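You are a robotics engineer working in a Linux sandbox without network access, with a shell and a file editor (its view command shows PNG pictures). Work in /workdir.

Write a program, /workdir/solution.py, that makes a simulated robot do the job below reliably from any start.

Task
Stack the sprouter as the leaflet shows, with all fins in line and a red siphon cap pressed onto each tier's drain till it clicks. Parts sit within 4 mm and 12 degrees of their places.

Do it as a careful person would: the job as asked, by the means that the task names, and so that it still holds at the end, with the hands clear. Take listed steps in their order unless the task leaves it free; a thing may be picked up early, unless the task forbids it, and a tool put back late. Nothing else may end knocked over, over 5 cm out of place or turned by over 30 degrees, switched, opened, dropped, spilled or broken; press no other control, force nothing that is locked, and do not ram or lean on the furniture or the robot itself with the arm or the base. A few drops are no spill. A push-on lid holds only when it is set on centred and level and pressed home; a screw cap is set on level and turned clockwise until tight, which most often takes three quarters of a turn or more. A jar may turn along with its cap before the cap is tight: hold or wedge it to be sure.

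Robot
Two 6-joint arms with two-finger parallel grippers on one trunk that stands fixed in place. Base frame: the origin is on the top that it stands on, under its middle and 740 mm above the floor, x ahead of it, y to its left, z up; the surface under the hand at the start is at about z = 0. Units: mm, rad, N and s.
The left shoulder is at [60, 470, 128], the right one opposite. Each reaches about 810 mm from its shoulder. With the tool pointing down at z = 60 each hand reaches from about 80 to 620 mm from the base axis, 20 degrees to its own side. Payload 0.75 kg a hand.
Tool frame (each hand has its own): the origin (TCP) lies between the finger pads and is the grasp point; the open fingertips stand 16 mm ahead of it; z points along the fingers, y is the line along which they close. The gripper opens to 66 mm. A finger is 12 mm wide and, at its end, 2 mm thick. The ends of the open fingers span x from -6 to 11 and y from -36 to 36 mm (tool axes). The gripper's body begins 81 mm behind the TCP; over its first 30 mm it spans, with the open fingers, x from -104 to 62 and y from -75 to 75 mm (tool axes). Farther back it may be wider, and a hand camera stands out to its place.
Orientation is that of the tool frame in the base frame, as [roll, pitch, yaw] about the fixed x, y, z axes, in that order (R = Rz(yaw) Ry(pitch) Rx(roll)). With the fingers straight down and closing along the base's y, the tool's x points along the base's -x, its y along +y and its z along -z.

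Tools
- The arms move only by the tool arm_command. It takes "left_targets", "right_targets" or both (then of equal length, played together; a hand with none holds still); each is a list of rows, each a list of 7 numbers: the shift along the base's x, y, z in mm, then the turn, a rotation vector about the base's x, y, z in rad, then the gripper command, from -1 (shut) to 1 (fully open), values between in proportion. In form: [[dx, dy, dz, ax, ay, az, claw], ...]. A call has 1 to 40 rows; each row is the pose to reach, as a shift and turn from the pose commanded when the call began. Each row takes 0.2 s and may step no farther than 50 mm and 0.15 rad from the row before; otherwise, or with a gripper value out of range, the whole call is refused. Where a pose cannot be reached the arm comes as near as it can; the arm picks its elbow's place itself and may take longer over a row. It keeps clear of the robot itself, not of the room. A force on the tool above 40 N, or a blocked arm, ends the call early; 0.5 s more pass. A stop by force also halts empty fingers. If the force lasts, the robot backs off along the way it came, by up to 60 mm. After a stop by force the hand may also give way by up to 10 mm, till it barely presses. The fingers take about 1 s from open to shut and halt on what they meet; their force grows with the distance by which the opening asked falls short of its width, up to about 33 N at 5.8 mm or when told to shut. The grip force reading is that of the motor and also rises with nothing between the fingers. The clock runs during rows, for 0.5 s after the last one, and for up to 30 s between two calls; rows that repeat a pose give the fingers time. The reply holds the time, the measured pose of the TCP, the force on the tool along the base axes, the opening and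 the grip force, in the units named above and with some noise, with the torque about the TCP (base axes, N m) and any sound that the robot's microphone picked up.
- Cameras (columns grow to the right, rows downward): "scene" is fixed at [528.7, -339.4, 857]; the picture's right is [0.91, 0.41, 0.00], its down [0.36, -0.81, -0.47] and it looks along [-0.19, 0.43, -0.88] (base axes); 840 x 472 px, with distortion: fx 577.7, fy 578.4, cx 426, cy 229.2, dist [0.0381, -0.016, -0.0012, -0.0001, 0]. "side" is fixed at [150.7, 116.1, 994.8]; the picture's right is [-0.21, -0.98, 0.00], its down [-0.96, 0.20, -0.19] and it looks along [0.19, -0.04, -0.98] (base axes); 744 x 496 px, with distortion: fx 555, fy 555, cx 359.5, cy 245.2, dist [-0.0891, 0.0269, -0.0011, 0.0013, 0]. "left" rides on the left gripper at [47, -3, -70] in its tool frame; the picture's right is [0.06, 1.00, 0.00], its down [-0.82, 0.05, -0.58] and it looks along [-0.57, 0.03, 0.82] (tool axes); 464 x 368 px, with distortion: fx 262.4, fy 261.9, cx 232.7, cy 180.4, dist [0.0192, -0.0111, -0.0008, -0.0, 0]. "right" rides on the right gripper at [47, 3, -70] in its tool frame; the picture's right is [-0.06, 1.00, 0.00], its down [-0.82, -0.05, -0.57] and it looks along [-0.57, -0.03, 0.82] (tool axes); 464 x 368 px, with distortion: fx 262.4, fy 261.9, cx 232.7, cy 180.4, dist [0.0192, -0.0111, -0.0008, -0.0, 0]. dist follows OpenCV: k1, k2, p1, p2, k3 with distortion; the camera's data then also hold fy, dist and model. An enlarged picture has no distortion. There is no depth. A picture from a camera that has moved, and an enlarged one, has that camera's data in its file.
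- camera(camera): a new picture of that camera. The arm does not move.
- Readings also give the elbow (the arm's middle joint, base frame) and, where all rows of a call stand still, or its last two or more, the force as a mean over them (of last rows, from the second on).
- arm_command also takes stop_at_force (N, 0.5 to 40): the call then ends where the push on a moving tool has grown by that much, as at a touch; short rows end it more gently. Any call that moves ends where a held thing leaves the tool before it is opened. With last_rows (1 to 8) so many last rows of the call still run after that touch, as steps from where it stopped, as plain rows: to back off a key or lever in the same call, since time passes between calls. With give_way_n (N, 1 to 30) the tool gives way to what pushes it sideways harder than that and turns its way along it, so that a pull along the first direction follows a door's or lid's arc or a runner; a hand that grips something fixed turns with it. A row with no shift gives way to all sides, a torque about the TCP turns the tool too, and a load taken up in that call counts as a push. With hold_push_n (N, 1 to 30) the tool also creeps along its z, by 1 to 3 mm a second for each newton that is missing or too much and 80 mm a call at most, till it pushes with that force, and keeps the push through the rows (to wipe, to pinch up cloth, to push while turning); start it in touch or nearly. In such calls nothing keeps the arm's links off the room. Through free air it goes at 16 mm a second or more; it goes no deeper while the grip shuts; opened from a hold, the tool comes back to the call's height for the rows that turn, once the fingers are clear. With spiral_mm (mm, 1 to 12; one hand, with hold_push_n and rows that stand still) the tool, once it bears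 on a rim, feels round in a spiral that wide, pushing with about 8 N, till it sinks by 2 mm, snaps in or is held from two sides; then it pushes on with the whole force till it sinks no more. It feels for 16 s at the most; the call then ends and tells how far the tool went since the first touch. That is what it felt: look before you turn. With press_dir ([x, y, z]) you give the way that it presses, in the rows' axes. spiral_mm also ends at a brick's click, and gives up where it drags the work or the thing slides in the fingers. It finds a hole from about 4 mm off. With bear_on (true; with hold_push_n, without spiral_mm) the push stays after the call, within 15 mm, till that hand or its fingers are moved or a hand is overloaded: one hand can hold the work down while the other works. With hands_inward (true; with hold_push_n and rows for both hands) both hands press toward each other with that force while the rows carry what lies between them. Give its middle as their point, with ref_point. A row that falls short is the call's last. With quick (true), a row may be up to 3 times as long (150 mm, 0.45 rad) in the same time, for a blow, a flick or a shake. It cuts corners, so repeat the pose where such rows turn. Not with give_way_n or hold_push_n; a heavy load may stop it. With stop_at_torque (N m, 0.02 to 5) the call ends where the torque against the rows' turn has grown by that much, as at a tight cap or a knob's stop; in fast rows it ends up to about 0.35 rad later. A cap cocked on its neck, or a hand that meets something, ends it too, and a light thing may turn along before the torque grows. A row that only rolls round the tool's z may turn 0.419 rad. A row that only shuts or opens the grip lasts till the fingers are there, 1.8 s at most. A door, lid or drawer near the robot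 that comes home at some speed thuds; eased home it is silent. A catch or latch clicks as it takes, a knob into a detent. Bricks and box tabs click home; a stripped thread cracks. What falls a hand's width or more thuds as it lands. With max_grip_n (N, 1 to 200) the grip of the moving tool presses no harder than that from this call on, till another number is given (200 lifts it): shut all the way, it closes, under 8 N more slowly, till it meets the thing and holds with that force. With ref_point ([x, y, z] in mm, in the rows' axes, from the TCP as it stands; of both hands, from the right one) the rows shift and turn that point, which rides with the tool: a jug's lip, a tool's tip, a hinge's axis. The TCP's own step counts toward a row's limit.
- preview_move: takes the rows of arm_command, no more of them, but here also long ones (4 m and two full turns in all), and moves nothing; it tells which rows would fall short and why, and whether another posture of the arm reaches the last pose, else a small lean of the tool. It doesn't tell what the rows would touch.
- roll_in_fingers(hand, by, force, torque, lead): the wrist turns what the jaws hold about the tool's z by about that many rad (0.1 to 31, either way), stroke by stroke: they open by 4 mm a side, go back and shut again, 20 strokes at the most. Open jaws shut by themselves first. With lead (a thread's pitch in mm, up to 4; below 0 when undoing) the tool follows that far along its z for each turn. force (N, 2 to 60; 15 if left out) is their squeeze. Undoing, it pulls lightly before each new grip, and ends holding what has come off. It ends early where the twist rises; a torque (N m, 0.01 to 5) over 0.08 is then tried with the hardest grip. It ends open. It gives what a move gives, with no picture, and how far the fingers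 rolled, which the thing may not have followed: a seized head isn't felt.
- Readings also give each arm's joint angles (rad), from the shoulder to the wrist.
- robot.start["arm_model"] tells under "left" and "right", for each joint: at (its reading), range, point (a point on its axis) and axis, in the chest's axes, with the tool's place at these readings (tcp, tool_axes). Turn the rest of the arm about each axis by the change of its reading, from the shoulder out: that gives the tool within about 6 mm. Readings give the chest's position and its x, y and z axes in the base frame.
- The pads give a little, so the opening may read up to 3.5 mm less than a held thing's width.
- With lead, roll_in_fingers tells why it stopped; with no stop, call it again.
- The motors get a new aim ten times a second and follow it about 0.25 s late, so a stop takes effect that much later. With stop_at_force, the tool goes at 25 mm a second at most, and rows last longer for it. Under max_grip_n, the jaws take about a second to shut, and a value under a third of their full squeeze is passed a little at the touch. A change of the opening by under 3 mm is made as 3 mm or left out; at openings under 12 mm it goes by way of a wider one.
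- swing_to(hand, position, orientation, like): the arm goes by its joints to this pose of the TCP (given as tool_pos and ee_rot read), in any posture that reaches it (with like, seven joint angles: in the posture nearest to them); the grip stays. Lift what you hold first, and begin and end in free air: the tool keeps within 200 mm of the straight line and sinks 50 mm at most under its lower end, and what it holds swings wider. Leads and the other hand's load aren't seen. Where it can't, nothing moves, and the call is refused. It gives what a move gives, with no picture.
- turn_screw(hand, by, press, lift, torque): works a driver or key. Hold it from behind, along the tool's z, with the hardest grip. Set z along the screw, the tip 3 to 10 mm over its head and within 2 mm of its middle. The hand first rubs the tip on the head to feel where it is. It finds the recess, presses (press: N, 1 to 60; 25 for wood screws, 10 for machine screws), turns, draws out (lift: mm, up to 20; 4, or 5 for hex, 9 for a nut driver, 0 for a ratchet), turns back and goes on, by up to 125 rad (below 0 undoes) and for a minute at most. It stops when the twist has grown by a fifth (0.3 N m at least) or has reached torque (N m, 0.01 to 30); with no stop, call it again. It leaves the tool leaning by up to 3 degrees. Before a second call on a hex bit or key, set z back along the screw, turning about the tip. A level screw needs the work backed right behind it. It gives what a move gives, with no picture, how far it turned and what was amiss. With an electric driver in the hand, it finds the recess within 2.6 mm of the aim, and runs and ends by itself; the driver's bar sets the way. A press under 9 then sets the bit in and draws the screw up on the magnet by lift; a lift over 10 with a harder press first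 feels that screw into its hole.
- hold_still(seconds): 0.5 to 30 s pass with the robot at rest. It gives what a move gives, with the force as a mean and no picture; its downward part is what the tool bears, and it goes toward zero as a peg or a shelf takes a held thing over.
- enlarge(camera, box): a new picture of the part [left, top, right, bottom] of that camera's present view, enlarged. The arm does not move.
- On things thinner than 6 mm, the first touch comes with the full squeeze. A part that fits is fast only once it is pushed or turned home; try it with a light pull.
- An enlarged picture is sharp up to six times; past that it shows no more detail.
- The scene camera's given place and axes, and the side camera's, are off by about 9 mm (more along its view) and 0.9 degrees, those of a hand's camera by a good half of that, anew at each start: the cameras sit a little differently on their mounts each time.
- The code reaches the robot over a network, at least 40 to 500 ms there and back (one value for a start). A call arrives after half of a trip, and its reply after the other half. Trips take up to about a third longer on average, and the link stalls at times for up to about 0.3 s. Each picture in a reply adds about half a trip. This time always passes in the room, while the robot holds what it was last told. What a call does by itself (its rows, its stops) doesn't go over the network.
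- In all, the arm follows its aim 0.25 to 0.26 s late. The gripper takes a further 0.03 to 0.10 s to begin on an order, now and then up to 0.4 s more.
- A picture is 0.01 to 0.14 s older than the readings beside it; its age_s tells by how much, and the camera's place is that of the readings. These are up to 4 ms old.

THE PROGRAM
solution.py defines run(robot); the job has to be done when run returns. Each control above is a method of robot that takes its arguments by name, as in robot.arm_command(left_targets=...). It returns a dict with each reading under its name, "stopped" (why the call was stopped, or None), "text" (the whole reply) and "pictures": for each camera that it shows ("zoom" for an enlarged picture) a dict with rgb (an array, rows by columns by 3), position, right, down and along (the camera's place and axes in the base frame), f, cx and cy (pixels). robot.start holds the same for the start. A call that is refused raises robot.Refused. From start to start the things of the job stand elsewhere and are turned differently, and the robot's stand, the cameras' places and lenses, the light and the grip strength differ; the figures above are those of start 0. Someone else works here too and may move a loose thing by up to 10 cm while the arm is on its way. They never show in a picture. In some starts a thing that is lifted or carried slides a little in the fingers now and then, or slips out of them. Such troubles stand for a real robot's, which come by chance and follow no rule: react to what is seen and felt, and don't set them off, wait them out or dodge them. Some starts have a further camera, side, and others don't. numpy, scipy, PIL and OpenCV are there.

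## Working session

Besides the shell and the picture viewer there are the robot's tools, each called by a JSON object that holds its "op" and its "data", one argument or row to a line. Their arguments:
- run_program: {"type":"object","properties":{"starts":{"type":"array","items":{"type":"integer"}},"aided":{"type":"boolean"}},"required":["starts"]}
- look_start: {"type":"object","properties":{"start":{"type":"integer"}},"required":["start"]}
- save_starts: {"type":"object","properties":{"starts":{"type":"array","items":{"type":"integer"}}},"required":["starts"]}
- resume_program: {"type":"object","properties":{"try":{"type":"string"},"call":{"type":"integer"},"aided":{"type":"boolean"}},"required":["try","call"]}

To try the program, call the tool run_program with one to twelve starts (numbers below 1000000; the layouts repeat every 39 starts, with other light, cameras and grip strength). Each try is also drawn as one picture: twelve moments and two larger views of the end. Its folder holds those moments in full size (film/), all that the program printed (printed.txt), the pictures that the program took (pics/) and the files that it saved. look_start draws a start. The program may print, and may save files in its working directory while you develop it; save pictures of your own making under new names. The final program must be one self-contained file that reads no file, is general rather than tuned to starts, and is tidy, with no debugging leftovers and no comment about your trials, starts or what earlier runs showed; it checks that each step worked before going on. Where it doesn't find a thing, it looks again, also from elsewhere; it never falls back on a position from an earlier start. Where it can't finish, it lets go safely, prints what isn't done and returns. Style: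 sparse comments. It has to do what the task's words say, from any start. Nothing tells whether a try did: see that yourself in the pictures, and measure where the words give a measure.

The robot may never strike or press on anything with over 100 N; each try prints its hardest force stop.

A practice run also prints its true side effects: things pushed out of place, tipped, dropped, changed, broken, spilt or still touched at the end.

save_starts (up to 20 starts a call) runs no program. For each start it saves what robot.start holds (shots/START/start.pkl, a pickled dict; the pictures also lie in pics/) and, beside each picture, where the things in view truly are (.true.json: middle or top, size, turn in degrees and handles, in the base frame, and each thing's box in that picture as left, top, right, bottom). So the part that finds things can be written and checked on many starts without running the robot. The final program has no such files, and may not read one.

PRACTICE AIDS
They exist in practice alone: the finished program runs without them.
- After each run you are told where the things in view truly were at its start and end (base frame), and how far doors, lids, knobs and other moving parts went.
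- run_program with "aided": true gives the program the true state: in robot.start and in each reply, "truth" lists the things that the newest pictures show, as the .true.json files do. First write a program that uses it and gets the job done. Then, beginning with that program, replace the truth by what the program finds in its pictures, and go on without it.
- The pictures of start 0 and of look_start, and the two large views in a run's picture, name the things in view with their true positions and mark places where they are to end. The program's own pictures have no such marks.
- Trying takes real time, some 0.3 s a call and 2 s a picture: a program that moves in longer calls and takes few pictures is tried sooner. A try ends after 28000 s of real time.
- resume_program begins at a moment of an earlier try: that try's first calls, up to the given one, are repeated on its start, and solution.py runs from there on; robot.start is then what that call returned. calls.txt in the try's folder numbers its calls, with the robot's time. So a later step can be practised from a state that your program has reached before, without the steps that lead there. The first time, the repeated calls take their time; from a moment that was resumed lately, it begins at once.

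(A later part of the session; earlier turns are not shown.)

```bash
cd /workdir && sed -n 72,100p src/p1_vision.py; cat src/p2_arm.py
```

```text
    def shows(self, pixels):
        return self.sample(pixels, self.open) > 0.99

    def cover(self, points):
        mask = np.zeros(self.open.shape, np.uint8)
        cv2.fillConvexPoly(mask, cv2.convexHull(np.round(self.project(points)).astype(np.int32)), 1)
        return mask

    def hide(self, points, margin=3):
        self.open[cv2.dilate(self.cover(points), np.ones((2 * margin + 1,) * 2, np.uint8)) > 0] = 0


def given_pose(picture):
    u, _, v = np.linalg.svd(np.c_[picture["right"], picture["down"], picture["along"]])
    return Pose(picture["position"], u @ v)


# ---------------------------------------------------------------- fitting shapes to edges

def body_shape(name):
    if name == "dish":
        return np.r_[circle(RADIUS, 1.5), circle(RADIUS, HEIGHT[name])]
    low = 7.5 if name == "lid" else FOOT
    return np.r_[circle(FOOT_RADIUS, 0), circle(RADIUS, low), circle(RADIUS, HEIGHT[name])]


def colour_of(name):
    return "white" if name in ("dish", "lid") else name



# ---------------------------------------------------------------- keeping clear

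# Spheres (x, y, z, radius) round the gripper's rail, cameras and motor.
GRIPPER_BODY = np.array([(0, y, -98, 27) for y in (-52, -26, 0, 26, 52)]
                        + [(50, 0, -74, 16), (40, 0, -98, 18), (-45, 0, -108, 22), (0, 0, -135, 42), (0, 0, -185, 42)]
                        + [(x, y, z, 16) for x, z in ((-80, -101), (-92, -118)) for y in (-13, 13)], float)


@functools.lru_cache(maxsize=None)
def gripper_spheres(gap):
    rows = []
    for side, back in itertools.product((-1, 1), (0, 4, 8, 12, 17, 22, 28, 35, 43, 52, 62, 74)):
        a, b, c, d = finger_section(side, gap, back)
        for t in np.linspace(0, 1, 4 + back // 8):
            rows += [(*(a + t * (c - a)), 0), (*(b + t * (d - b)), 0)]
    return np.r_[rows, GRIPPER_BODY]


def drain_of(name):
    return DRAIN_OFFSET * ray(DRAIN_ANGLE[name])


def thing_distance(name, points):
    """Rough distance to a thing from points given in its frame."""
    x, y, z = points.T
    r = np.hypot(x, y)
    if name not in PARTS:
        return np.maximum(r - CAP_RADIUS, np.abs(z) - CAP_HALF)
    if name == "lid":
        return np.minimum(np.maximum(r - RADIUS, z - HEIGHT[name]), np.maximum(r - KNOB_RADIUS, z - KNOB_TOP))
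    pieces = [np.maximum(np.abs(r - WALL_RADIUS) - 1.5, z - HEIGHT[name]), np.maximum(r - RADIUS, z - TIER_FLOOR),
              np.maximum(np.maximum(np.abs(x - 75) - 11, np.abs(y) - FIN_HALF), z - FIN_HIGH)]
    if name in TIERS:
        pieces.append(np.maximum(norm(points[:, :2] - drain_of(name)[:2]) - 5, z - DRAIN_TOP))
    return np.min(pieces, 0)


def load_spheres(name):
    if name not in PARTS:
        return np.array([[0, 0, z, 11.0] for z in (-4, 4)])
    centres = np.r_[circle(56, 8, 24), circle(28, 8, 8), [[0, 0, 8]]]
    if name != "lid":
        centres = np.r_[centres, circle(56, 30, 24), [[78, 0, 22], [78, 0, 33]]]
    return np.c_[centres, np.full(len(centres), 8.0)]


class Room:
    """Where the parts, caps and leaflet are, and the patch of table that they show to be free."""

    def __init__(self):
        self.things, self.leaflet = {}, None
        self.fence_in()

    def changed(self, name, pose=None):
        """A copy with one thing put elsewhere or taken away."""
        room = copy.copy(self)
        room.things = {key: p for key, p in {**self.things, name: pose}.items() if p is not None}
        return room

    def fence_in(self):
        middles = [WORK_MIDDLE] + [self.things[name].pos for name in PARTS if name in self.things]
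        rims = np.vstack([middle + circle(RADIUS + 12, 0, 16) for middle in middles])
        self.fence = ConvexHull(rims[:, :2]).equations
        self.back = self.leaflet.pos[0] + 50 if self.leaflet else rims[:, 0].max() - 12

    def outside(self, points):
        """How far points lie beyond the parts' patch of table."""
        return (points[..., :2] @ self.fence[:, :2].T + self.fence[:, 2]).max(-1)

    def distance(self, points, names=None):
        nearest = norm(points[:, :2]) - 45
        for base in SHOULDER.values():
            nearest = np.minimum(nearest, np.maximum(norm(points[:, :2] - base[:2]) - 105, points[:, 2] - 170))
        if self.leaflet:
            x, y, z = self.leaflet.local(points).T
            face = z * math.sin(LEAFLET_LEAN) - x * math.cos(LEAFLET_LEAN)
            nearest = np.minimum(nearest, np.max([face, np.abs(y) - LEAFLET_HALF, z - LEAFLET_TOP], 0) - 7)
        for name, pose in self.things.items():
            if names is None or name in names:
                nearest = np.minimum(nearest, thing_distance(name, pose.local(points)))
        return nearest

    def floor_under(self, point):
        return max((pose.pos[2] + (HEIGHT[name] if name == "lid" else TIER_FLOOR) for name, pose in self.things.items()
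                    if name in PARTS and norm((pose.pos - point)[:2]) < RADIUS), default=0.0)

    def in_sight(self, point, eye):
        return self.distance(np.linspace(point, eye, 120), PARTS).min() > -9

    def free_spots(self, radius, pitch):
        """Places on the table with this much room round them."""
        spots = grid(np.arange(100, 640, pitch), np.arange(-300, 560, pitch), [0])
        spots = spots[self.outside(spots) < -0.6 * radius]
        return spots[np.minimum(self.distance(spots + 3 * UP), self.distance(spots + 25 * UP)) > radius]


# ---------------------------------------------------------------- one arm

JOINT_LOW = np.array([-1.9, -1.7, 0.6, -2.9, 0.35, -2.95])
JOINT_HIGH = np.array([1.9, 1.13, 2.95, 2.9, 2.12, 2.95])
FRICTION = np.array([0.22, 0.42, 0.3, 0.08, 0.08, 0.15]) * DEG
STIFFNESS = np.array([60, 300, 270, 15, 45, 10]) * 1e3  # N mm / rad


def between(a, b, share):
    return Pose(a.pos + share * (b.pos - a.pos), turn(share * turn_vector(b.rot @ a.rot.T)) @ a.rot)


def steps_for(a, b, length, angle):
    return max(1, math.ceil(max(norm(b.pos - a.pos) / length, norm(turn_vector(b.rot @ a.rot.T)) / angle)))


class Arm:
    """Poses and joints here are true ones: the motors' readings plus calibrated offsets."""

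    def __init__(self, robot, hand, room):
        self.robot, self.hand, self.room = robot, hand, room
        self.offsets, self.stick = np.zeros(6), np.zeros(6)
        self.claw, self.load, self.heard, self.reluctance, self.parked = 1.0, None, "", 0.0, False
        self.take(robot.start)
        self.aim = self.read
        self.mount = self.given_mount = self.read.inverse() @ given_pose(robot.start["pictures"][hand])

    def take(self, reply):
        self.reply, self.gap = reply, reply[self.hand + "_finger_gap"]
        self.heard += str(reply.get("heard", ""))
        self.read = Pose(reply[self.hand + "_tool_pos"],
                         Rotation.from_euler("xyz", reply[self.hand + "_ee_rot"]).as_matrix())

    @property
    def joints(self):
        return inverse(self.hand, self.read) + self.offsets

    @property
    def pose(self):
        return forward(self.hand, self.joints)

    def reach(self, pose, slack=0.0):
        """Joints for a pose, or None if it is near a limit or a singular posture."""
        q = inverse(self.hand, pose)
        return q if np.all((q > JOINT_LOW - slack) & (q < JOINT_HIGH + slack)) else None

    def hold(self, name, held):
        spheres = load_spheres(name)
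        self.load = np.c_[held.apply(spheres[:, :3]), spheres[:, 3]]

    def body(self, q, gap):
        """Centres and radii of spheres round the gripper, its load and the forearm."""
        tool, elbow, wrist = links(self.hand, q)
        spheres = gripper_spheres(round(gap))
        if self.load is not None:
            spheres = np.r_[spheres, self.load]
        forearm = np.linspace(wrist, 0.6 * elbow + 0.4 * wrist, 4)
        return np.r_[tool.apply(spheres[:, :3]), forearm], np.r_[spheres[:, 3], [42] * 4]

    def clearance(self, q, gap, room=None):
        """Least distance to things, and least height over the table."""
        centres, radii = self.body(q, gap)
        return ((room or self.room).distance(centres) - radii).min(), (centres[:, 2] - radii).min()

    def overhang(self, q, gap):
        """How far the hand stands out toward whatever may lie or rise beyond the parts."""
        centres, radii = self.body(q, gap)
        low = centres[:, 2] - radii
        behind = centres[:, 0] + radii - self.room.back - 0.25 * centres[:, 2]
        beside = np.minimum(self.room.outside(centres) + 0.5 * radii, 62 - low)
        return max(np.max(behind[(low > 30) & (low < 290)], initial=0.0), np.max(2 * beside[radii > 12], initial=0.0))

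    def stance(self, pose, gap, room):
        """How awkward it is to open the fingers at a pose and rise from it; None if it can't be done."""
        q = self.reach(pose)
        if q is None or self.reach(pose.shifted(45 * UP)) is None:
            return None
        things, table = self.clearance(q, gap, room)
        if things < 2.5 or table < 1.4:
            return None
        cramped = np.maximum(0.25 - np.minimum(q - JOINT_LOW, JOINT_HIGH - q), 0).sum()
        return 0.3 * max(6 - things, 0) + 3 * cramped + 0.2 * self.overhang(q, gap)

    def send(self, aims):
        """Plays poses of the motors' own frame; returns why the call ended early, if it did."""
        rows = [[float(v) for v in (*(a.pos - self.aim.pos), *turn_vector(a.rot @ self.aim.rot.T), self.claw)]
                for a in aims]
        try:
            self.take(self.robot.arm_command(**{self.hand + "_targets": rows}))
        except self.robot.Refused as refusal:
            raise Trouble(f"a move was refused: {refusal}") from refusal
        cut = self.reply["stopped"] or next((key for key in self.reply if "out of reach" in key), None)
        self.aim = self.read if cut else aims[-1]
        if cut:
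            self.stick = np.zeros(6)
        return cut

    def follow(self, path, stride=35.0, free=True):
        """Runs through joint waypoints, leading each joint by its friction."""
        q, stick, aims = self.joints, self.stick, []
        for goal in path:
            stick = np.where(np.abs(goal - q) > 0.06 * DEG, np.sign(goal - q) * FRICTION, stick)
            count = math.ceil(max(np.abs(goal - q) @ [600, 600, 450, 200, 200, 0] / 3 / stride, 1))
            while True:
                poses = [forward(self.hand, p - self.offsets + stick) for p in np.linspace(q, goal, count + 1)]
                if all(steps_for(a, b, stride, stride / 320) == 1 for a, b in zip(poses, poses[1:])):
                    break
                count += 1 + count // 8
            aims += poses[1:]
            q = goal
        aims.append(aims[-1])
        for first in range(0, len(aims), 18):
            cut = self.send(aims[first:first + 18])
            if cut:
                raise Trouble(f"the {self.hand} arm stopped: {cut}")
        self.stick = stick
        if free:
            self.rebase()

    def rebase(self):
        """Takes the present command for the one that holds the arm where it is."""
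        self.aim = forward(self.hand, self.joints - self.offsets + self.stick)

    def straight(self, start, *goals):
        """Joint waypoints along straight lines through poses, or None."""
        path = [self.reach(start, 0.07)]
        for a, b in zip((start, *goals), goals):
            count = steps_for(a, b, 25, 0.1)
            path += [self.reach(between(a, b, k / count), 0.07) for k in range(1, count + 1)]
        if any(q is None for q in path) or np.abs(np.diff(path, axis=0)).max() > 0.6:
            return None
        return path[1:]

    def slide(self, *goals, stride=25.0, free=True):
        path = self.straight(self.pose, *goals)
        if path is None:
            raise Trouble(f"the {self.hand} arm cannot go straight there")
        self.follow(path, stride, free)

    def settle(self, goal, within=0.7):
        """Goes straight to a pose and works off what friction and weight leave."""
        for attempt in range(7):
            self.slide(goal)
            if steps_for(self.pose, goal, within, 0.5 * DEG) == 1:
                return
            if norm(self.pose.pos - goal.pos) > (6 if attempt else 15):
                raise Trouble(f"something is in the way of the {self.hand} hand")

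    def lower(self, goal):
        """Feels its way down to a pose; returns how far above it the tool came to rest."""
        height = level = self.pose.pos[2] - goal.pos[2]
        depth, resting = 0.0, self.aim
        while height > 0.3 and depth < min(3 + height, 9):
            depth += min(height + 1.5, 3.5)
            self.slide(goal.shifted((level - depth) * UP), free=False)
            height = self.pose.pos[2] - goal.pos[2]
            if level - height > 0.45 * depth:
                self.rebase()
                level, depth, resting = height, 0.0, self.aim
        if depth:
            self.send([resting] * 2)
        return height

    def press(self, point, limit):
        """Pushes a point of the tool straight down until something snaps, the hold slides or the limit is met."""
        q, base = self.joints, inverse(self.hand, self.aim)
        top = forward(self.hand, q).apply(point)[2]
        lever = np.array([top - forward(self.hand, q + 1e-4 * e).apply(point)[2] for e in np.eye(6)]) / 1e-4
        for force in np.arange(6, limit + 1, 4):
            if "snap" in self.heard or top - self.pose.apply(point)[2] > 6:
                break
            if self.send([forward(self.hand, base + force * lever / STIFFNESS)] * 3):
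                return
            note("      press", force, top - self.pose.apply(point)[2], self.reply[self.hand + "_force"], self.heard)  #D
        self.send([forward(self.hand, base)] * 2)

    def is_clear(self, path, margin, room=None):
        for a, b in zip(path, path[1:]):
            for q in np.linspace(a, b, 2 + int(np.abs(b - a) @ [30, 30, 22, 10, 10, 7]))[1:]:
                things, table = self.clearance(q, self.gap, room)
                if things < margin or table < 30:
                    return False
        return True

    def travel(self, goal):
        """Goes to a joint posture, by way of a higher one if need be."""
        start, random = self.joints, np.random.default_rng(0)
        margin = min(12, *(self.clearance(q, self.gap)[0] - 2 for q in (start, goal)))
        limit = max(self.overhang(q, self.gap) for q in (start, goal)) + 3
        for attempt in range(200):
            via = (start + goal) / 2
            if attempt:
                via += random.normal(0, [0.2, 0.2, 0.2, 0.3, 0.3, 0.3]) - [0, min(0.03 * attempt, 0.5), 0, 0, 0, 0]
                via = np.clip(via, JOINT_LOW, JOINT_HIGH)
            way = np.r_[np.linspace(start, via, 9), np.linspace(via, goal, 9)]
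            if all(self.overhang(q, self.gap) < limit + attempt / 10 for q in way):
                if self.is_clear([start, via, goal], margin):
                    self.parked = False
                    return self.follow([via, goal])
        raise Trouble(f"the {self.hand} arm finds no clear way")

    def headroom(self, pose):
        """The pose raised as far as is useful and within reach."""
        raised = [pose.shifted(rise * UP) for rise in (85, 70, 55, 45, 30, 15, 5)]
        return next((p for p in raised if self.reach(p) is not None), raised[-1])

    def approach(self, pose, rise):
        self.travel(inverse(self.hand, self.headroom(pose)))
        self.settle(pose.shifted(rise * UP), 1.5)

    def withdraw(self):
        self.slide(self.headroom(self.pose))

    def park(self):
        if not self.parked:
            self.claw = 1.0
            self.travel(inverse(self.hand, Pose(SHOULDER[self.hand] + [190, 0, 130], tool_down(0))))
            self.parked = True

    def set_opening(self, gap):
        self.claw = 2 * gap / FULL_GAP - 1

    def grip(self, gap):
        self.set_opening(gap)
        self.send([self.aim] * 3)

    def view_of(self, picture):
        q = inverse(self.hand, given_pose(picture) @ self.given_mount.inverse())
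        tool = forward(self.hand, q + self.offsets)
        view = View(picture, tool @ self.mount)
        view.tool = tool
        for side in (-1, 1):
            for shape in (finger_shape(side, self.gap, 80),
                          grid((-20, 26), side * (self.gap / 2 + np.array([14, 60])), (-60, -43))):
                view.hide(tool.apply(shape), round(view.focal[0] / 130))
        return view

    def look(self):
        return self.view_of(self.robot.camera(camera=self.hand)["pictures"][self.hand])

    def zoom(self, view, point, half):
        """An enlarged view of what lies within half mm of a point in the present view."""
        size = np.array(view.open.shape[::-1])
        span = np.clip(half * view.scale(point) / size[1], 1 / 12, 0.5) * size
        middle = np.clip(view.project(point), span, size - span)
        box = [int(v) for v in np.r_[middle - span, middle + span]]
        return self.view_of(self.robot.enlarge(camera=self.hand, box=box)["pictures"]["zoom"])

    def vantage(self, point, yaw, lean, distance):
        """The tool pose from which the camera sees a point clear of the fingers."""
        rot = tool_down(yaw, lean)
        return Pose(point - rot @ (self.mount.pos + distance * np.array([-0.36, 0, 0.933])), rot)

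    def view_from_above(self, point, distance, unlike=()):
        """Takes the camera over a point, by preference from another side than the given postures."""
        options, now = [], self.joints
        for yaw, lean, nearer in itertools.product(range(0, 360, 20), (-12, 0, 12, 24, 36), (1, 0.85, 0.7)):
            q = self.reach(self.vantage(point, yaw * DEG, lean * DEG, distance * nearer))
            if q is not None:
                repeats = sum(max(1.5 - norm(q - other), 0) for other in unlike)
                options.append((0.3 * norm(q - now) + max(lean, 0) / 15 + 8 * (1 - nearer) + 3 * repeats, q))
        options = [(cost + 0.2 * self.overhang(q, FULL_GAP), q) for cost, q in sorted(options, key=lambda o: o[0])
                   if min(self.clearance(q, FULL_GAP)) > 30]
        if not options:
            raise Trouble(f"the {self.hand} arm cannot look there")
        self.claw = 1.0
        self.travel(min(options, key=lambda o: o[0])[1])
        return self.look()
```

```bash
cd /workdir && cat src/p3_calib.py src/p4_plan.py
```

```text
# ---------------------------------------------------------------- calibration

def sightings(view):
    found = {name: find_body(view, name, WORK_MIDDLE, WORK_HALF) for name in PARTS}
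    return {name: hit for name, hit in found.items() if hit[1] > 0.45}


def consensus(seen):
    """For each part, the place on which most of its sightings agree."""
    places = {}
    for name in PARTS:
        hits = [found[name] for found in seen if name in found]
        votes = [[q ** 2 * (norm(other.pos - pose.pos) < 50) for other, q in hits] for pose, _ in hits]
        if hits:
            middle = np.average([pose.pos for pose, _ in hits], 0, max(votes, key=sum))
            places[name] = upright(middle * [1, 1, 0])
    return places


def varied_postures(arm, count, seed):
    """Postures that look at the parts and differ from each other as much as they can."""
    random, options = np.random.default_rng(seed + 1), []
    points = [WORK_MIDDLE] + [arm.room.things[name].pos for name in PARTS if name in arm.room.things]
    while len(options) < 150:
        a, b = random.integers(len(points), size=2)
        point = 0.7 * points[a] + 0.3 * points[b] + random.normal(0, 25, 3) * [1, 1, 0]
        q = arm.reach(arm.vantage(point, random.uniform(-math.pi, math.pi), random.uniform(-30, 25) * DEG,
                                  random.uniform(260, 340)))
        if q is not None and q[4] > 0.55 and abs(q[3]) < 1.4 and arm.overhang(q, FULL_GAP) == 0:
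            things, table = arm.clearance(q, FULL_GAP)
            if things > 60 and table > 120:
                options.append(q)
    chosen = [options[0]]
    while len(chosen) < count:
        chosen.append(max(options, key=lambda q: norm((q - np.array(chosen)) * [2, 2, 1.5, 1, 1.5, 0.5]).min()))
    return sorted(chosen, key=lambda q: q[5])


def adjust(arm, pictures, readings):
    """Fits joint offsets, the camera's mount and the parts' places to all pictures at once."""
    mounts = [read.inverse() @ given_pose(picture) for read, picture in zip(readings, pictures)]
    arm.given_mount = functools.reduce(lambda mean, k: between(mean, mounts[k], 1 / (k + 1)),
                                       range(len(mounts)), mounts[0])
    arm.offsets = np.zeros(6)
    fingers = fit_fingers(pictures, arm.given_mount)
    arm.mount = first_mount = fingers.view.pose
    views = [arm.view_of(picture) for picture in pictures]
    postures = [inverse(arm.hand, view.tool) for view in views]
    seen = [sightings(view) for view in views]
    places = consensus(seen)
    names = list(places)

    def state(x):
        return (x[:6], first_mount.nudged(x[6:12]),
                {name: places[name].shifted([*shift, 0]) for name, shift in zip(names, x[12:].reshape(-1, 2))})

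    def misfit(x):
        offsets, mount, parts = state(x)
        cameras = [forward(arm.hand, q + offsets) @ mount for q in postures]
        drift = np.mean([forward(arm.hand, q + offsets).pos - forward(arm.hand, q).pos for q in postures], 0)
        return np.concatenate([drift / 8, fingers.misfit(Pose(), mount)]
                              + [edges.misfit(parts[name], cameras[k]) for k, name, edges in matches])

    spread = [0.02] * 6 + [3] * 3 + [0.003] * 3 + [20] * 2 * len(names)
    matches = [(k, name, Edges(views[k], shapes_of(name, False), pose, 2)) for k, found in enumerate(seen)
               for name, (pose, _) in found.items() if norm(pose.pos - places[name].pos) < 50]
    x = None
    for softness in (10, 3, 1):
        x = solve(misfit, spread, softness, x)
    for reach in (4, 2, 2):
        arm.offsets, arm.mount, parts = state(x)
        views = [arm.view_of(picture) for picture in pictures]
        matches = [(k, name, Edges(view, shapes_of(name, False), parts[name], reach))
                   for k, view in enumerate(views) for name in names]
        matches = [(k, name, edges) for k, name, edges in matches if edges.agreement(parts[name], within=reach) > 0.5]
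        x = solve(misfit, spread, 0.2 * reach, x)
    arm.offsets, arm.mount, parts = state(x)
    good = [(k, name) for k, name, edges in matches
            if edges.agreement(parts[name], arm.view_of(pictures[k]).pose) > 0.45]
    return [pictures[k] for k in sorted({k for k, _ in good})], {name: parts[name] for _, name in good}


def calibrate(arm):
    """Calibrates an arm; returns the pictures that agree and the parts' places in them."""
    for seed in range(3):
        pictures, readings = [], []
        for q in varied_postures(arm, 9, seed):
            with contextlib.suppress(Trouble):
                arm.travel(q)
            pictures.append(arm.robot.camera(camera=arm.hand)["pictures"][arm.hand])
            readings.append(arm.read)
        pictures, parts = adjust(arm, pictures, readings)
        note("calibrated", arm.hand, len(pictures), arm.offsets / DEG, list(parts))  #D
        if len(pictures) >= 7 and len(parts) >= 3:
            return pictures, parts
        arm.offsets = np.zeros(6)
    raise Trouble(f"the {arm.hand} camera does not see enough of the parts")


def tie_together(arms, places):
    """Turns both arms' frames about their waists until they agree on the parts; the parts' places."""
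    def turned(k, angle):
        waist = Pose(SHOULDER[arms[k].hand])
        return {name: upright((waist @ upright([0, 0, 0], angle) @ waist.inverse()).apply(pose.pos))
                for name, pose in places[k].items()}

    def misfit(angles):
        first, second = turned(0, angles[0]), turned(1, angles[1])
        return np.ravel([first[name].pos - second[name].pos for name in first if name in second])

    angles = solve(misfit, [0.02] * 2, 1.5, solve(misfit, [0.02] * 2, 15))
    note("tied", angles / DEG, misfit(angles).reshape(-1, 3)[:, :2].ravel())  #D
    for arm, angle in zip(arms, angles):
        arm.offsets = arm.offsets + [angle, 0, 0, 0, 0, 0]
    return {**turned(0, angles[0]), **turned(1, angles[1])}


def aligned_camera(view, parts):
    """A fixed camera's pose, corrected on the parts that it shows."""
    matches = [(Edges(view, shapes_of(name, False), pose, 2), upright(parts[name].pos))
               for name, (pose, _) in sightings(view).items() if name in parts and norm(pose.pos - parts[name].pos) < 60]

    def misfit(x):
        return np.concatenate([np.zeros(0)] + [edges.misfit(pose, view.pose.nudged(x)) for edges, pose in matches])

    spread = [9] * 3 + [0.016] * 3
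    return view.pose.nudged(solve(misfit, spread, 1, solve(misfit, spread, 5)))


# ---------------------------------------------------------------- choosing holds and ways

Grasp = collections.namedtuple("Grasp", "tool gap width cost")
Move = collections.namedtuple("Move", "cost arm start grasp goal")
YAWS = np.arange(0, 360, 15) * DEG


def pinch(point, rot, depth=0.0):
    """The tool pose that has a point between the fingers, this far behind their tips."""
    return Pose(point, rot) @ Pose([-TIP_MIDDLE, 0, depth - TIP])


def part_grasps(name):
    grasps = []
    for yaw, lean in itertools.product(YAWS, np.array([0, 15, -15, 28, -28, 40, -40]) * DEG):
        if name == "lid":
            grasps.append(Grasp(pinch(20 * UP, tool_down(yaw, lean), 4), 36, 20, 3 * lean ** 2))
        else:
            grasps += [Grasp(pinch(WALL_RADIUS * ray(yaw) + 26 * UP, tool_down(yaw + side, lean), 10), 20, 3,
                             5 * lean ** 2) for side in (-90 * DEG, 90 * DEG)]
    return grasps


def side_grasp(slant, flip, tip, cost=0.0, roll=0.0, gap=32):
    """A hold across a cap; slant is the tool's angle from the closed end toward the cap's top side."""
    z, y = np.array([math.sin(slant), 0, -math.cos(slant)]), np.array([0.0, flip, 0.0])
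    return Grasp(upright([0, 0, 0], roll) @ pinch(tip, np.c_[np.cross(y, z), y, z]), gap, 18, cost)


FLIPS = (1, -1)
FITTING_GRASPS = [side_grasp(a * DEG, flip, [0.1 * a, 0, -3], a / 10) for a in (0, 12, 24, 34) for flip in FLIPS]
PUSHING_GRASPS = [side_grasp(a * DEG, flip, [0, 0, CAP_HALF + 0.08 * a], a / 10, gap=0)
                  for a in (0, 12, 24, 34) for flip in FLIPS]
RAISING_GRASPS = [side_grasp(45 * DEG, flip, [3, 0, -3]) for flip in FLIPS]
TOPPLING_GRASPS = [side_grasp(135 * DEG, flip, [3, 0, 3]) for flip in FLIPS]
FETCHING_GRASPS = (
    [side_grasp((90 + a) * DEG, flip, [3.5 if a or roll else 5, 0, 0], abs(a) / 20 + abs(roll) / 10 + (32 - gap) / 5,
                roll * DEG, gap)
     for a in (0, 20, -20, 35, -35) for roll, gap in ((0, 32), (0, 25), (14, 25), (-14, 25)) for flip in FLIPS]
    + [Grasp(Pose(rot=rot_y(-math.pi / 2)) @ pinch(-3.5 * UP, tool_down(flip * math.pi / 2, a * DEG)), 33, 25,
             3 + abs(a) / 20) for a in (0, 20, -20, 35, -35) for flip in FLIPS])


def spun(pose, angles=YAWS):
    return [pose @ upright([0, 0, 0], angle) for angle in angles]


def carry_poses(start, goal):
    """Poses of a part from over its place to over its goal, high only near the stack."""
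    first, last = max(start.pos[2] + 25, 62), max(goal.pos[2] + 32, 62)
    length = norm((goal.pos - start.pos)[:2]) + 1e-6
    climb = [max(1 - 215 / length, 0), max(1 - 160 / length, 0)] if last > first else [min(160 / length, 1), 1]
    stops = [(0, first), (climb[0], first), (climb[1], last), (1, last)]
    poses = [between(start, goal, share) for share, _ in stops]
    return [pose.shifted((z - pose.pos[2]) * UP) for pose, (_, z) in zip(poses, stops)]


def picks(arms, starts, grasps, room):
    found = []
    for arm, start, grasp in itertools.product(arms, starts, grasps):
        cost = arm.stance(start @ grasp.tool, grasp.gap, room)
        if cost is not None:
            found.append(Move(cost + grasp.cost + arm.reluctance, arm, start, grasp, None))
    return sorted(found, key=lambda move: move.cost)


def moves(name, options, goals, room):
    """The picks that can be put down at one of the (pose, cost) goals, easiest first."""
    found = []
    for goal, extra in goals:
        after, costs = room.changed(name, goal), {}
        for move in options:
            key = (move.arm.hand, id(move.grasp))
            if key not in costs:
                costs[key] = move.arm.stance(goal @ move.grasp.tool, move.grasp.gap, after)
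            if costs[key] is not None:
                way = inverse(move.arm.hand, goal @ move.grasp.tool) - inverse(move.arm.hand, move.start @ move.grasp.tool)
                found.append(move._replace(cost=move.cost + costs[key] + extra + 0.2 * norm(way), goal=goal))
    return sorted(found, key=lambda move: move.cost)


def can_carry(name, move, room):
    arm, tool = move.arm, move.grasp.tool
    poses = [pose @ tool for pose in carry_poses(move.start, move.goal)]
    path = arm.straight(move.start @ tool, *poses, move.goal @ tool)
    if path is None:
        return False
    arm.hold(name, tool.inverse())
    clear = arm.is_clear([arm.reach(poses[0], 0.07)] + arm.straight(*poses), 8, room.changed(name))
    arm.load = None
    return clear


def table_moves(name, options, room, near):
    """Moves of a part to free places on the table, one for each place."""
    rest = room.changed(name)
    places = [(upright(spot, yaw), norm((spot - near)[:2]) / 100) for spot in rest.free_spots(RADIUS + 8, 30)
              for yaw in YAWS[::2] if rest.distance(upright(spot, yaw).apply([[FIN_END, 0, 25]]))[0] > 15]
    served = set()
    for move in moves(name, options[:60:4], places, room):
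        if move.goal not in served and can_carry(name, move, room):
            served.add(move.goal)
            yield move


def plan_part(arms, name, goals, room, detour=True):
    """A move of a part onto one of its goals or, failing that, to a better place on the table."""
    options = picks(arms, [room.things[name]], part_grasps(name), room)
    direct = moves(name, options, [(goal, 0) for goal in goals], room)
    best = next((move for move in direct[:60] if can_carry(name, move, room)), None)
    if detour and (best is None or best.cost > 7):
        for move in itertools.islice(table_moves(name, options, room, goals[0].pos), 12):
            then = plan_part(arms, name, goals, room.changed(name, move.goal), False)
            if then and (best is None or move.cost + then.cost < best.cost):
                return move
    return best


def plan_set_aside(arms, name, room):
    options = picks(arms, [room.things[name]], part_grasps(name), room)
    return next(table_moves(name, options, room, room.things[name].pos), None)


def plan_fitting(arms, name, seat, room):
    options = picks(arms, spun(room.things[name], YAWS[::2]), FITTING_GRASPS, room)
    return next(iter(moves(name, options, [(goal, 0) for goal in spun(seat)], room)), None)


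def plan_cap(arms, name, seat, room):
    """The next move of a cap: onto its seat if it stands, upright if it lies, else to where it can be raised."""
    pose = room.things[name]
    spots = room.changed(name).free_spots(26, 25)
    fitter = min(arms, key=lambda arm: norm(SHOULDER[arm.hand] - seat.pos))
    roomy = np.maximum(45 - room.changed(name).distance(spots + 9 * UP), 0) / 15
    far = np.maximum(norm((spots - SHOULDER[fitter.hand])[:, :2]) - 520, 0) / 30
    stands = [(upright(spot + CAP_HALF * UP, yaw), cost) for spot, cost in zip(spots, roomy + far) if cost < 3.5
              for yaw in YAWS[::2]]
    if pose.tilt < 0.4:
        fitting = plan_fitting(arms, name, seat, room)
        if fitting:
            return fitting
        options = picks(arms, spun(pose, YAWS[::2]), FITTING_GRASPS, room)
        return next(iter(moves(name, options[:3], stands, room)), None)
    if pose.tilt > math.pi - 0.4:
        options, raising = picks(arms, spun(pose), TOPPLING_GRASPS, room), None
    else:
        raising = next(iter(moves(name, picks(arms, [pose], RAISING_GRASPS, room), stands, room)), None)
        if raising and raising.cost < 6:
            return raising
        options = picks(arms, [pose], FETCHING_GRASPS, room)
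    beds = [(lying_cap(spot + CAP_RADIUS * UP, yaw), cost) for spot, cost in zip(spots, roomy) for yaw in YAWS[::2]]
    best, least = raising, raising.cost - 3 if raising else math.inf
    for move in moves(name, options[:5], beds, room):
        if move.cost + 0.5 > least:
            break
        for then in picks(arms, [move.goal], RAISING_GRASPS, room.changed(name, move.goal)):
            if move.cost + then.cost < least:
                best, least = move, move.cost + then.cost
    return best
```

```bash
cd /workdir && cat src/p5_scout.py src/p6_job.py
```

```text
# ---------------------------------------------------------------- finding and measuring

def level(pose, z):
    return upright([*pose.pos[:2], z], pose.yaw)


def nest_height(name):
    return sum(HEIGHT[below] - FOOT for below in PARTS[:PARTS.index(name)])


class Scout:
    """Keeps the room's model true to what the cameras show. One arm is out at a time."""

    def __init__(self, robot):
        self.robot, self.room = robot, Room()
        self.things = self.room.things
        self.arms = [Arm(robot, hand, self.room) for hand in SHOULDER]
        self.cameras = {name: given_pose(picture) for name, picture in robot.start["pictures"].items()
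                        if name in ("scene", "side")}
        self.stacked, self.caps, self.cap_numbers = ["dish"], [], itertools.count(1)

    def use(self, arm):
        for other in self.arms:
            other.reluctance = float(other is not arm)
            if other is not arm:
                other.park()
        return arm

    def nearest_arm(self, point):
        return min(self.arms, key=lambda arm: norm(SHOULDER[arm.hand] - point) + 90 * arm.reluctance)

    def fixed_views(self):
        self.use(None)
        return [View(self.robot.camera(camera=name)["pictures"][name], pose) for name, pose in self.cameras.items()]

    def survey(self, near):
        """Views of the whole table, the nearest first."""
        yield from self.fixed_views()
        for point in sorted(grid((180, 350, 520), (-170, -10, 150, 310, 470), [0]), key=lambda p: norm(p - near)):
            with contextlib.suppress(Trouble):
                yield self.use(self.nearest_arm(point)).view_from_above(point, 330)

    def prepare(self):
        views = self.fixed_views()
        self.things.update(consensus([sightings(view) for view in views]))
        self.room.fence_in()
        arms = self.arms[::-1]
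        pictures, places = zip(*(calibrate(self.use(arm)) for arm in arms))
        self.things.update(tie_together(arms, places))
        for name, view in zip(list(self.cameras), views):
            self.cameras[name] = view.pose = aligned_camera(view, self.things)
        views += [arm.view_of(picture) for arm, taken in zip(arms, pictures) for picture in taken]
        leaflet, fit = find_leaflet(views)
        note("leaflet", flat(leaflet), fit)  #D
        self.room.leaflet = leaflet if fit > 0.25 else None
        self.room.fence_in()
        for name in set(self.things) - {"lid"}:
            nearest = sorted(views, key=lambda view: norm(view.pose.pos - self.things[name].pos))[:6]
            self.things[name] = max((find_fin(view, name, self.things[name]) for view in nearest),
                                    key=lambda found: found[1])[0]
        self.list_caps(views, len(TIERS))

    def record(self, name, pose):
        """Notes a part's pose; the stack moves as one."""
        for part in self.stacked if name in self.stacked else [name]:
            self.things[part] = level(pose, nest_height(part)) if name in self.stacked else pose

    def sight(self, view, name, middle, half_size):
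        """A part's place in a view, on the table or, if it may be there, on the stack."""
        heights = {nest_height(name)} if name in self.stacked else {0.0}
        if PARTS.index(name) == len(self.stacked):
            heights.add(nest_height(name))
        found = [(*find_body(view, name, middle, half_size, z), z) for z in heights]
        pose, fit, z = max(found, key=lambda hit: hit[1] - (0.03 * abs(hit[0].pos[2] - hit[2]) if hit[0] else 0))
        return pose and level(pose, z), fit

    def follow_moves(self, view):
        """Notes parts that now stand elsewhere."""
        for name in set(PARTS) & set(self.things) - set(self.stacked[:-1]):
            old = self.things[name]
            if view.shows(view.project(old.pos[None]))[0]:
                pose, fit = find_body(view, name, old.pos, (130, 130), old.pos[2])
                if fit > 0.7 and norm((pose.pos - old.pos)[:2]) > 12:
                    self.record(name, level(pose if name == "lid" else find_fin(view, name, pose)[0], old.pos[2]))
                    note("moved", name, flat(self.things[name]))  #D

    def search(self, name):
        for view in self.survey(self.things[name].pos if name in self.things else WORK_MIDDLE):
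            pose, fit = self.sight(view, name, WORK_MIDDLE, WORK_HALF)
            if fit > 0.6:
                note("found", name, flat(pose), fit)  #D
                return self.record(name, pose)
        raise Trouble(f"the {name} part is not to be seen")

    def inspect_part(self, arm, name):
        """Measures a part from above; returns its pose as seen, tilted or not."""
        tried = []
        while len(tried) < 4:
            guess = self.things[name]
            view = self.use(arm).view_from_above(guess.pos + 25 * UP, 260, tried)
            tried.append(arm.joints)
            self.follow_moves(view)
            pose, fit = self.sight(view, name, guess.pos, (120, 120))
            if fit < 0.45:
                note("no sight", name, flat(pose), fit)  #D
                continue
            if norm((pose.pos - guess.pos)[:2]) > 35:
                self.record(name, pose)
                continue
            view, swing = arm.zoom(view, pose.pos + 25 * UP, 105), 0.05 * (name != "lid")
            pose, fin = (find_vents(view, pose), 1) if name == "lid" else find_fin(view, name, pose)
            seen, fit = fit_pose(view, shapes_of(name), pose, [3, 3, 4, 0.06, 0.06, swing], 4)
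            note("inspect", name, flat(seen), fit, fin)  #D
            if fit > 0.5 and fin > 0.35:
                resting = fit_pose(view, shapes_of(name), level(seen, pose.pos[2]), [2, 2, 0, 0, 0, swing], 2)[0]
                self.record(name, resting if seen.tilt < 1.8 * DEG and abs(seen.pos[2] - pose.pos[2]) < 3 else seen)
                return seen
        self.search(name)
        raise Trouble(f"the {name} part was not where it had been")

    def cap_spots(self, view):
        floors = {0.0} | {self.room.floor_under(self.things[name].pos) for name in PARTS if name in self.things}
        return [spot for floor in floors for spot in red_spots(view, floor + CAP_RADIUS)
                if np.all(np.abs(spot - WORK_MIDDLE)[:2] < np.add(WORK_HALF, 60))
                and self.room.floor_under(spot) == floor and self.room.in_sight(spot, view.pose.pos)]

    def list_caps(self, views, count):
        """Takes the red spots on which most views agree for caps, to be confirmed from close by."""
        spots = [spot for view in views for spot in self.cap_spots(view)]
        while spots and len(self.caps) < count:
            group = max(([s for s in spots if norm(s - spot) < 12] for spot in spots), key=len)
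            middle = np.median(group, 0)
            spots = [s for s in spots if norm(s - middle) >= 17]
            self.caps.append(f"cap {next(self.cap_numbers)}")
            self.things[self.caps[-1]] = upright(middle)
            note("cap spot", middle, len(group))  #D
        self.caps.sort(key=lambda name: -self.room.changed(name).distance(self.things[name].pos[None])[0])

    def inspect_cap(self, name):
        """Measures a cap from above, or strikes it off the list if it isn't there."""
        others, tried = [self.things[other].pos for other in self.caps if other != name], []
        while len(tried) < 4:
            near = self.things[name].pos
            arm = self.use(self.nearest_arm(near))
            view = arm.view_from_above(near, 210, tried)
            tried.append(arm.joints)
            self.follow_moves(view)
            spots = [s for s in self.cap_spots(view) if all(norm(s - other) > 14 for other in others)]
            spot = min(spots, key=lambda s: norm(s - near), default=None)
            if spot is None or norm(spot - near) > 200:
                note("no spot", name, spot)  #D
                continue
            if norm((spot - near)[:2]) > 35:
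                note("spot moved", name, spot)  #D
                self.things[name] = upright(spot)
                continue
            pose, fit = fit_cap(arm.zoom(view, spot, 28), spot)
            note("inspect", name, pose and pose.pos, pose and pose.axis, fit)  #D
            if fit > 0.55:
                self.things[name] = pose
                return
        self.caps.remove(name)
        del self.things[name]
        raise Trouble("a cap was not where it had been")

    def confirm(self, arm, name, pose):
        """A last look from just over a thing; its refined pose."""
        view = arm.look()
        if name in PARTS:
            seen, fit = fit_pose(view, shapes_of(name), pose, [2, 2, 0.3, 0, 0, 0], 4)
        else:
            seen, fit = fit_pose(arm.zoom(view, pose.pos, 28), cap_shapes(pose), pose, [2, 2, 0, 0, 0, 0.03], 4)
        note("confirm", name, seen.pos - pose.pos, fit)  #D
        if fit < 0.4 or norm(seen.pos - pose.pos) > 5:
            raise Trouble(f"the {name} has moved")
        return seen


# ---------------------------------------------------------------- the job

Load = collections.namedtuple("Load", "name arm grasp home")


def on_table(pose):
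    return pose.pos[2] < 20


class Job(Scout):
    def __init__(self, robot):
        super().__init__(robot)
        self.load, self.hard_presses = None, 0
        self.steps = [(step, name) for name in PARTS[1:] for step in (self.stack, self.cap)][:-1]

    def is_held(self, arm, grasp):
        return max(grasp.width - 4, 0.8) < arm.gap < grasp.width + 1.5

    def pick(self, name, move):
        arm, grasp = self.use(move.arm), move.grasp
        note("plan", name, arm.hand, move.cost, flat(move.start @ grasp.tool), flat(move.goal))  #D
        arm.set_opening(grasp.gap)
        arm.approach(move.start @ grasp.tool, 42)
        start = self.confirm(arm, name, move.start)
        hold = start @ grasp.tool
        arm.settle(hold.shifted(14 * UP), 1.5)
        arm.settle(hold, 0.9)
        arm.grip(0)
        note("gripped", name, arm.gap, err(arm, hold))  #D
        if not self.is_held(arm, grasp):
            arm.grip(grasp.gap)
            raise Trouble(f"the {name} is not in the fingers")
        centred = arm.pose @ Pose([0, arm.pose.local(hold.pos)[1], 0])
        grasp = grasp._replace(tool=start.inverse() @ centred)
        self.load = Load(name, arm, grasp, start if on_table(start) else move.goal)
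        arm.hold(name, grasp.tool.inverse())
        del self.things[name]

    def carry(self, goal):
        """Takes the load to a little above a pose."""
        name, arm, grasp, _ = self.load
        if name in PARTS:
            poses = [pose @ grasp.tool for pose in carry_poses(arm.pose @ grasp.tool.inverse(), goal)]
            arm.slide(poses[0], stride=15)
            spy(self, arm, name)  #D
            arm.slide(*poses[1:])
        else:
            arm.withdraw()
            spy(self, arm, name)  #D
            arm.approach(goal @ grasp.tool, 25 if on_table(goal) else 44)
        spy(self, arm, name)  #D
        if not self.is_held(arm, grasp):
            raise Trouble(f"the {name} has slipped")

    def lower(self, goal, start):
        """Lowers the load onto a pose; how far above it the load came to rest."""
        arm, tool = self.load.arm, goal @ self.load.grasp.tool
        arm.settle(tool.shifted(start * UP), 0.6)
        height = arm.lower(tool)
        note("lowered", self.load.name, height, err(arm, tool))  #D
        return height

    def release(self, pose):
        name, arm, grasp, _ = self.load
        arm.grip(grasp.gap)
        arm.load, self.load, self.things[name] = None, None, pose
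        arm.withdraw()

    def put_down(self, goal):
        self.carry(goal)
        if self.lower(goal, 12) > 4.5 and not on_table(goal):
            raise Trouble(f"the {self.load.name} does not go home")
        self.release(goal)

    def recover(self):
        """Puts down whatever is still held and gets the hands clear."""
        for _ in range(3):
            with contextlib.suppress(Trouble):
                for arm in self.arms:
                    if not arm.parked:
                        arm.send([arm.aim] * 2)
                if self.load:
                    name, arm, grasp, home = self.load
                    if self.is_held(arm, grasp):
                        return self.put_down(home)
                    spy(self, arm, name)  #D
                    self.release(level(arm.pose @ grasp.tool.inverse(), 0 if name in PARTS else CAP_RADIUS))
                for arm in self.arms:
                    if not arm.parked:
                        arm.withdraw()
                return

    def stack(self, name):
        """One try at setting a part on the stack; True once it is seen to sit there."""
        below = self.stacked[-1]
        for missing in {name, below} - set(self.things):
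            self.search(missing)

        def goals():
            goal = level(self.things[below], nest_height(name))
            return spun(goal, YAWS[::3]) if name == "lid" else [goal]

        self.inspect_part(self.nearest_arm(self.things[name].pos), name)
        if on_table(self.things[name]):
            move = plan_part(self.arms, name, goals(), self.room)
        else:
            move = plan_set_aside(self.arms, name, self.room)
        if move and not on_table(move.goal):
            self.inspect_part(move.arm, below)
            move = plan_part([move.arm], name, goals(), self.room)
        if move is None:
            raise Trouble(f"there is no way to carry the {name}")
        self.pick(name, move)
        self.put_down(move.goal)
        if on_table(move.goal):
            return False
        off = move.goal.inverse() @ self.inspect_part(move.arm, name)
        note("placed", name, flat(off))  #D
        spy(self, move.arm, name)  #D
        twist = wrap(off.yaw, math.pi / 4 if name == "lid" else 2 * math.pi)
        if norm(off.pos[:2]) > 3.5 or abs(off.pos[2]) > 3 or off.tilt > 1.8 * DEG or abs(twist) > 5 * DEG:
            raise Trouble(f"the {name} does not sit right")
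        self.stacked.append(name)
        return True

    def seat_of(self, tier):
        return self.things[tier] @ Pose(drain_of(tier) + (DRAIN_SEAT + CAP_HALF) * UP)

    def cap(self, tier):
        """One move of a cap toward a tier's drain; True once it has clicked home."""
        if not self.caps:
            for view in self.survey(self.things[tier].pos):
                self.list_caps([view], 1)
                if self.caps:
                    break
            else:
                raise Trouble("no cap is to be seen")
        name = self.caps[0]
        self.inspect_cap(name)
        pose = self.things[name]
        if pose.tilt < 0.4 and norm((pose.pos - self.seat_of(tier).pos)[:2]) < 4:
            return self.push_home(name, tier)
        move = plan_cap(self.arms, name, self.seat_of(tier), self.room)
        if move and not on_table(move.goal):
            self.inspect_part(move.arm, tier)
            move = plan_fitting([move.arm], name, self.seat_of(tier), self.room)
        if move is None:
            self.caps.append(self.caps.pop(0))
            raise Trouble("there is no way to take the cap")
        self.pick(name, move)
        if on_table(move.goal):
            self.put_down(move.goal)
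            return False
        return self.fit(move.goal)

    def fit(self, seat):
        name, arm, grasp, _ = self.load
        top = seat.pos + (DRAIN_TOP - DRAIN_SEAT - CAP_HALF) * UP
        self.carry(seat)
        bore = find_bore(arm.zoom(arm.look(), top + 10 * UP, 32), top)
        note("bore", None if bore is None else bore - top)  #D
        if bore is None:
            raise Trouble("the drain is not to be seen")
        seat, arm.heard = seat.shifted(bore - top), ""
        if self.lower(seat, 16) > 5.5 and "snap" not in arm.heard:
            raise Trouble("the cap missed the drain")
        arm.press(grasp.tool.inverse().pos, 34)
        self.release(seat)
        spy(self, arm, name)  #D
        return "snap" in arm.heard and self.use_up(name)

    def push_home(self, name, tier):
        """Presses with shut fingertips on a cap that sits on its drain but has not clicked."""
        seat = level(self.things[name], self.seat_of(tier).pos[2])
        move = next(iter(picks(self.arms, spun(seat), PUSHING_GRASPS, self.room.changed(name))), None)
        if move is None:
            raise Trouble("there is no way to press the cap")
        arm = self.use(move.arm)
        arm.set_opening(32)
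        arm.approach(move.start @ move.grasp.tool, 28)
        tool = self.confirm(arm, name, move.start) @ move.grasp.tool
        arm.grip(0)
        arm.heard = ""
        arm.settle(tool.shifted(8 * UP))
        height = arm.lower(tool)
        note("pushing", height, err(arm, tool))  #D
        if abs(height) < 4:
            arm.press([TIP_MIDDLE, 0, TIP], 46)
            self.hard_presses += 1
        arm.withdraw()
        spy(self, arm, name)  #D
        if "snap" not in arm.heard and self.hard_presses < 3:
            return False
        if "snap" not in arm.heard:
            print(f"The {tier} tier's cap is pressed as hard as it may be, but no click was heard.")
        return self.use_up(name)

    def use_up(self, cap):
        self.caps.remove(cap)
        del self.things[cap]
        self.hard_presses = 0
        return True

    def work(self):
        self.prepare()
        while self.steps:
            step, name = self.steps[0]
            for _ in range(16):
                try:
                    if step(name):
                        break
                except Trouble as trouble:
                    print(f"Trying again: {trouble}.")
                    self.recover()
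            else:
                raise Trouble("a step keeps failing")
            self.steps.pop(0)

    def retire(self):
        self.recover()
        for arm in self.arms:
            with contextlib.suppress(Trouble):
                arm.park()


def run(robot):
    job = Job(robot)
    try:
        job.work()
        print("The sprouter is stacked and all three caps are on.")
    except Trouble as trouble:
        print(f"Stopped, since {trouble}. Not done:", ", ".join(f"{step.__name__} {name}" for step, name in job.steps))
    finally:
        job.retire()
```

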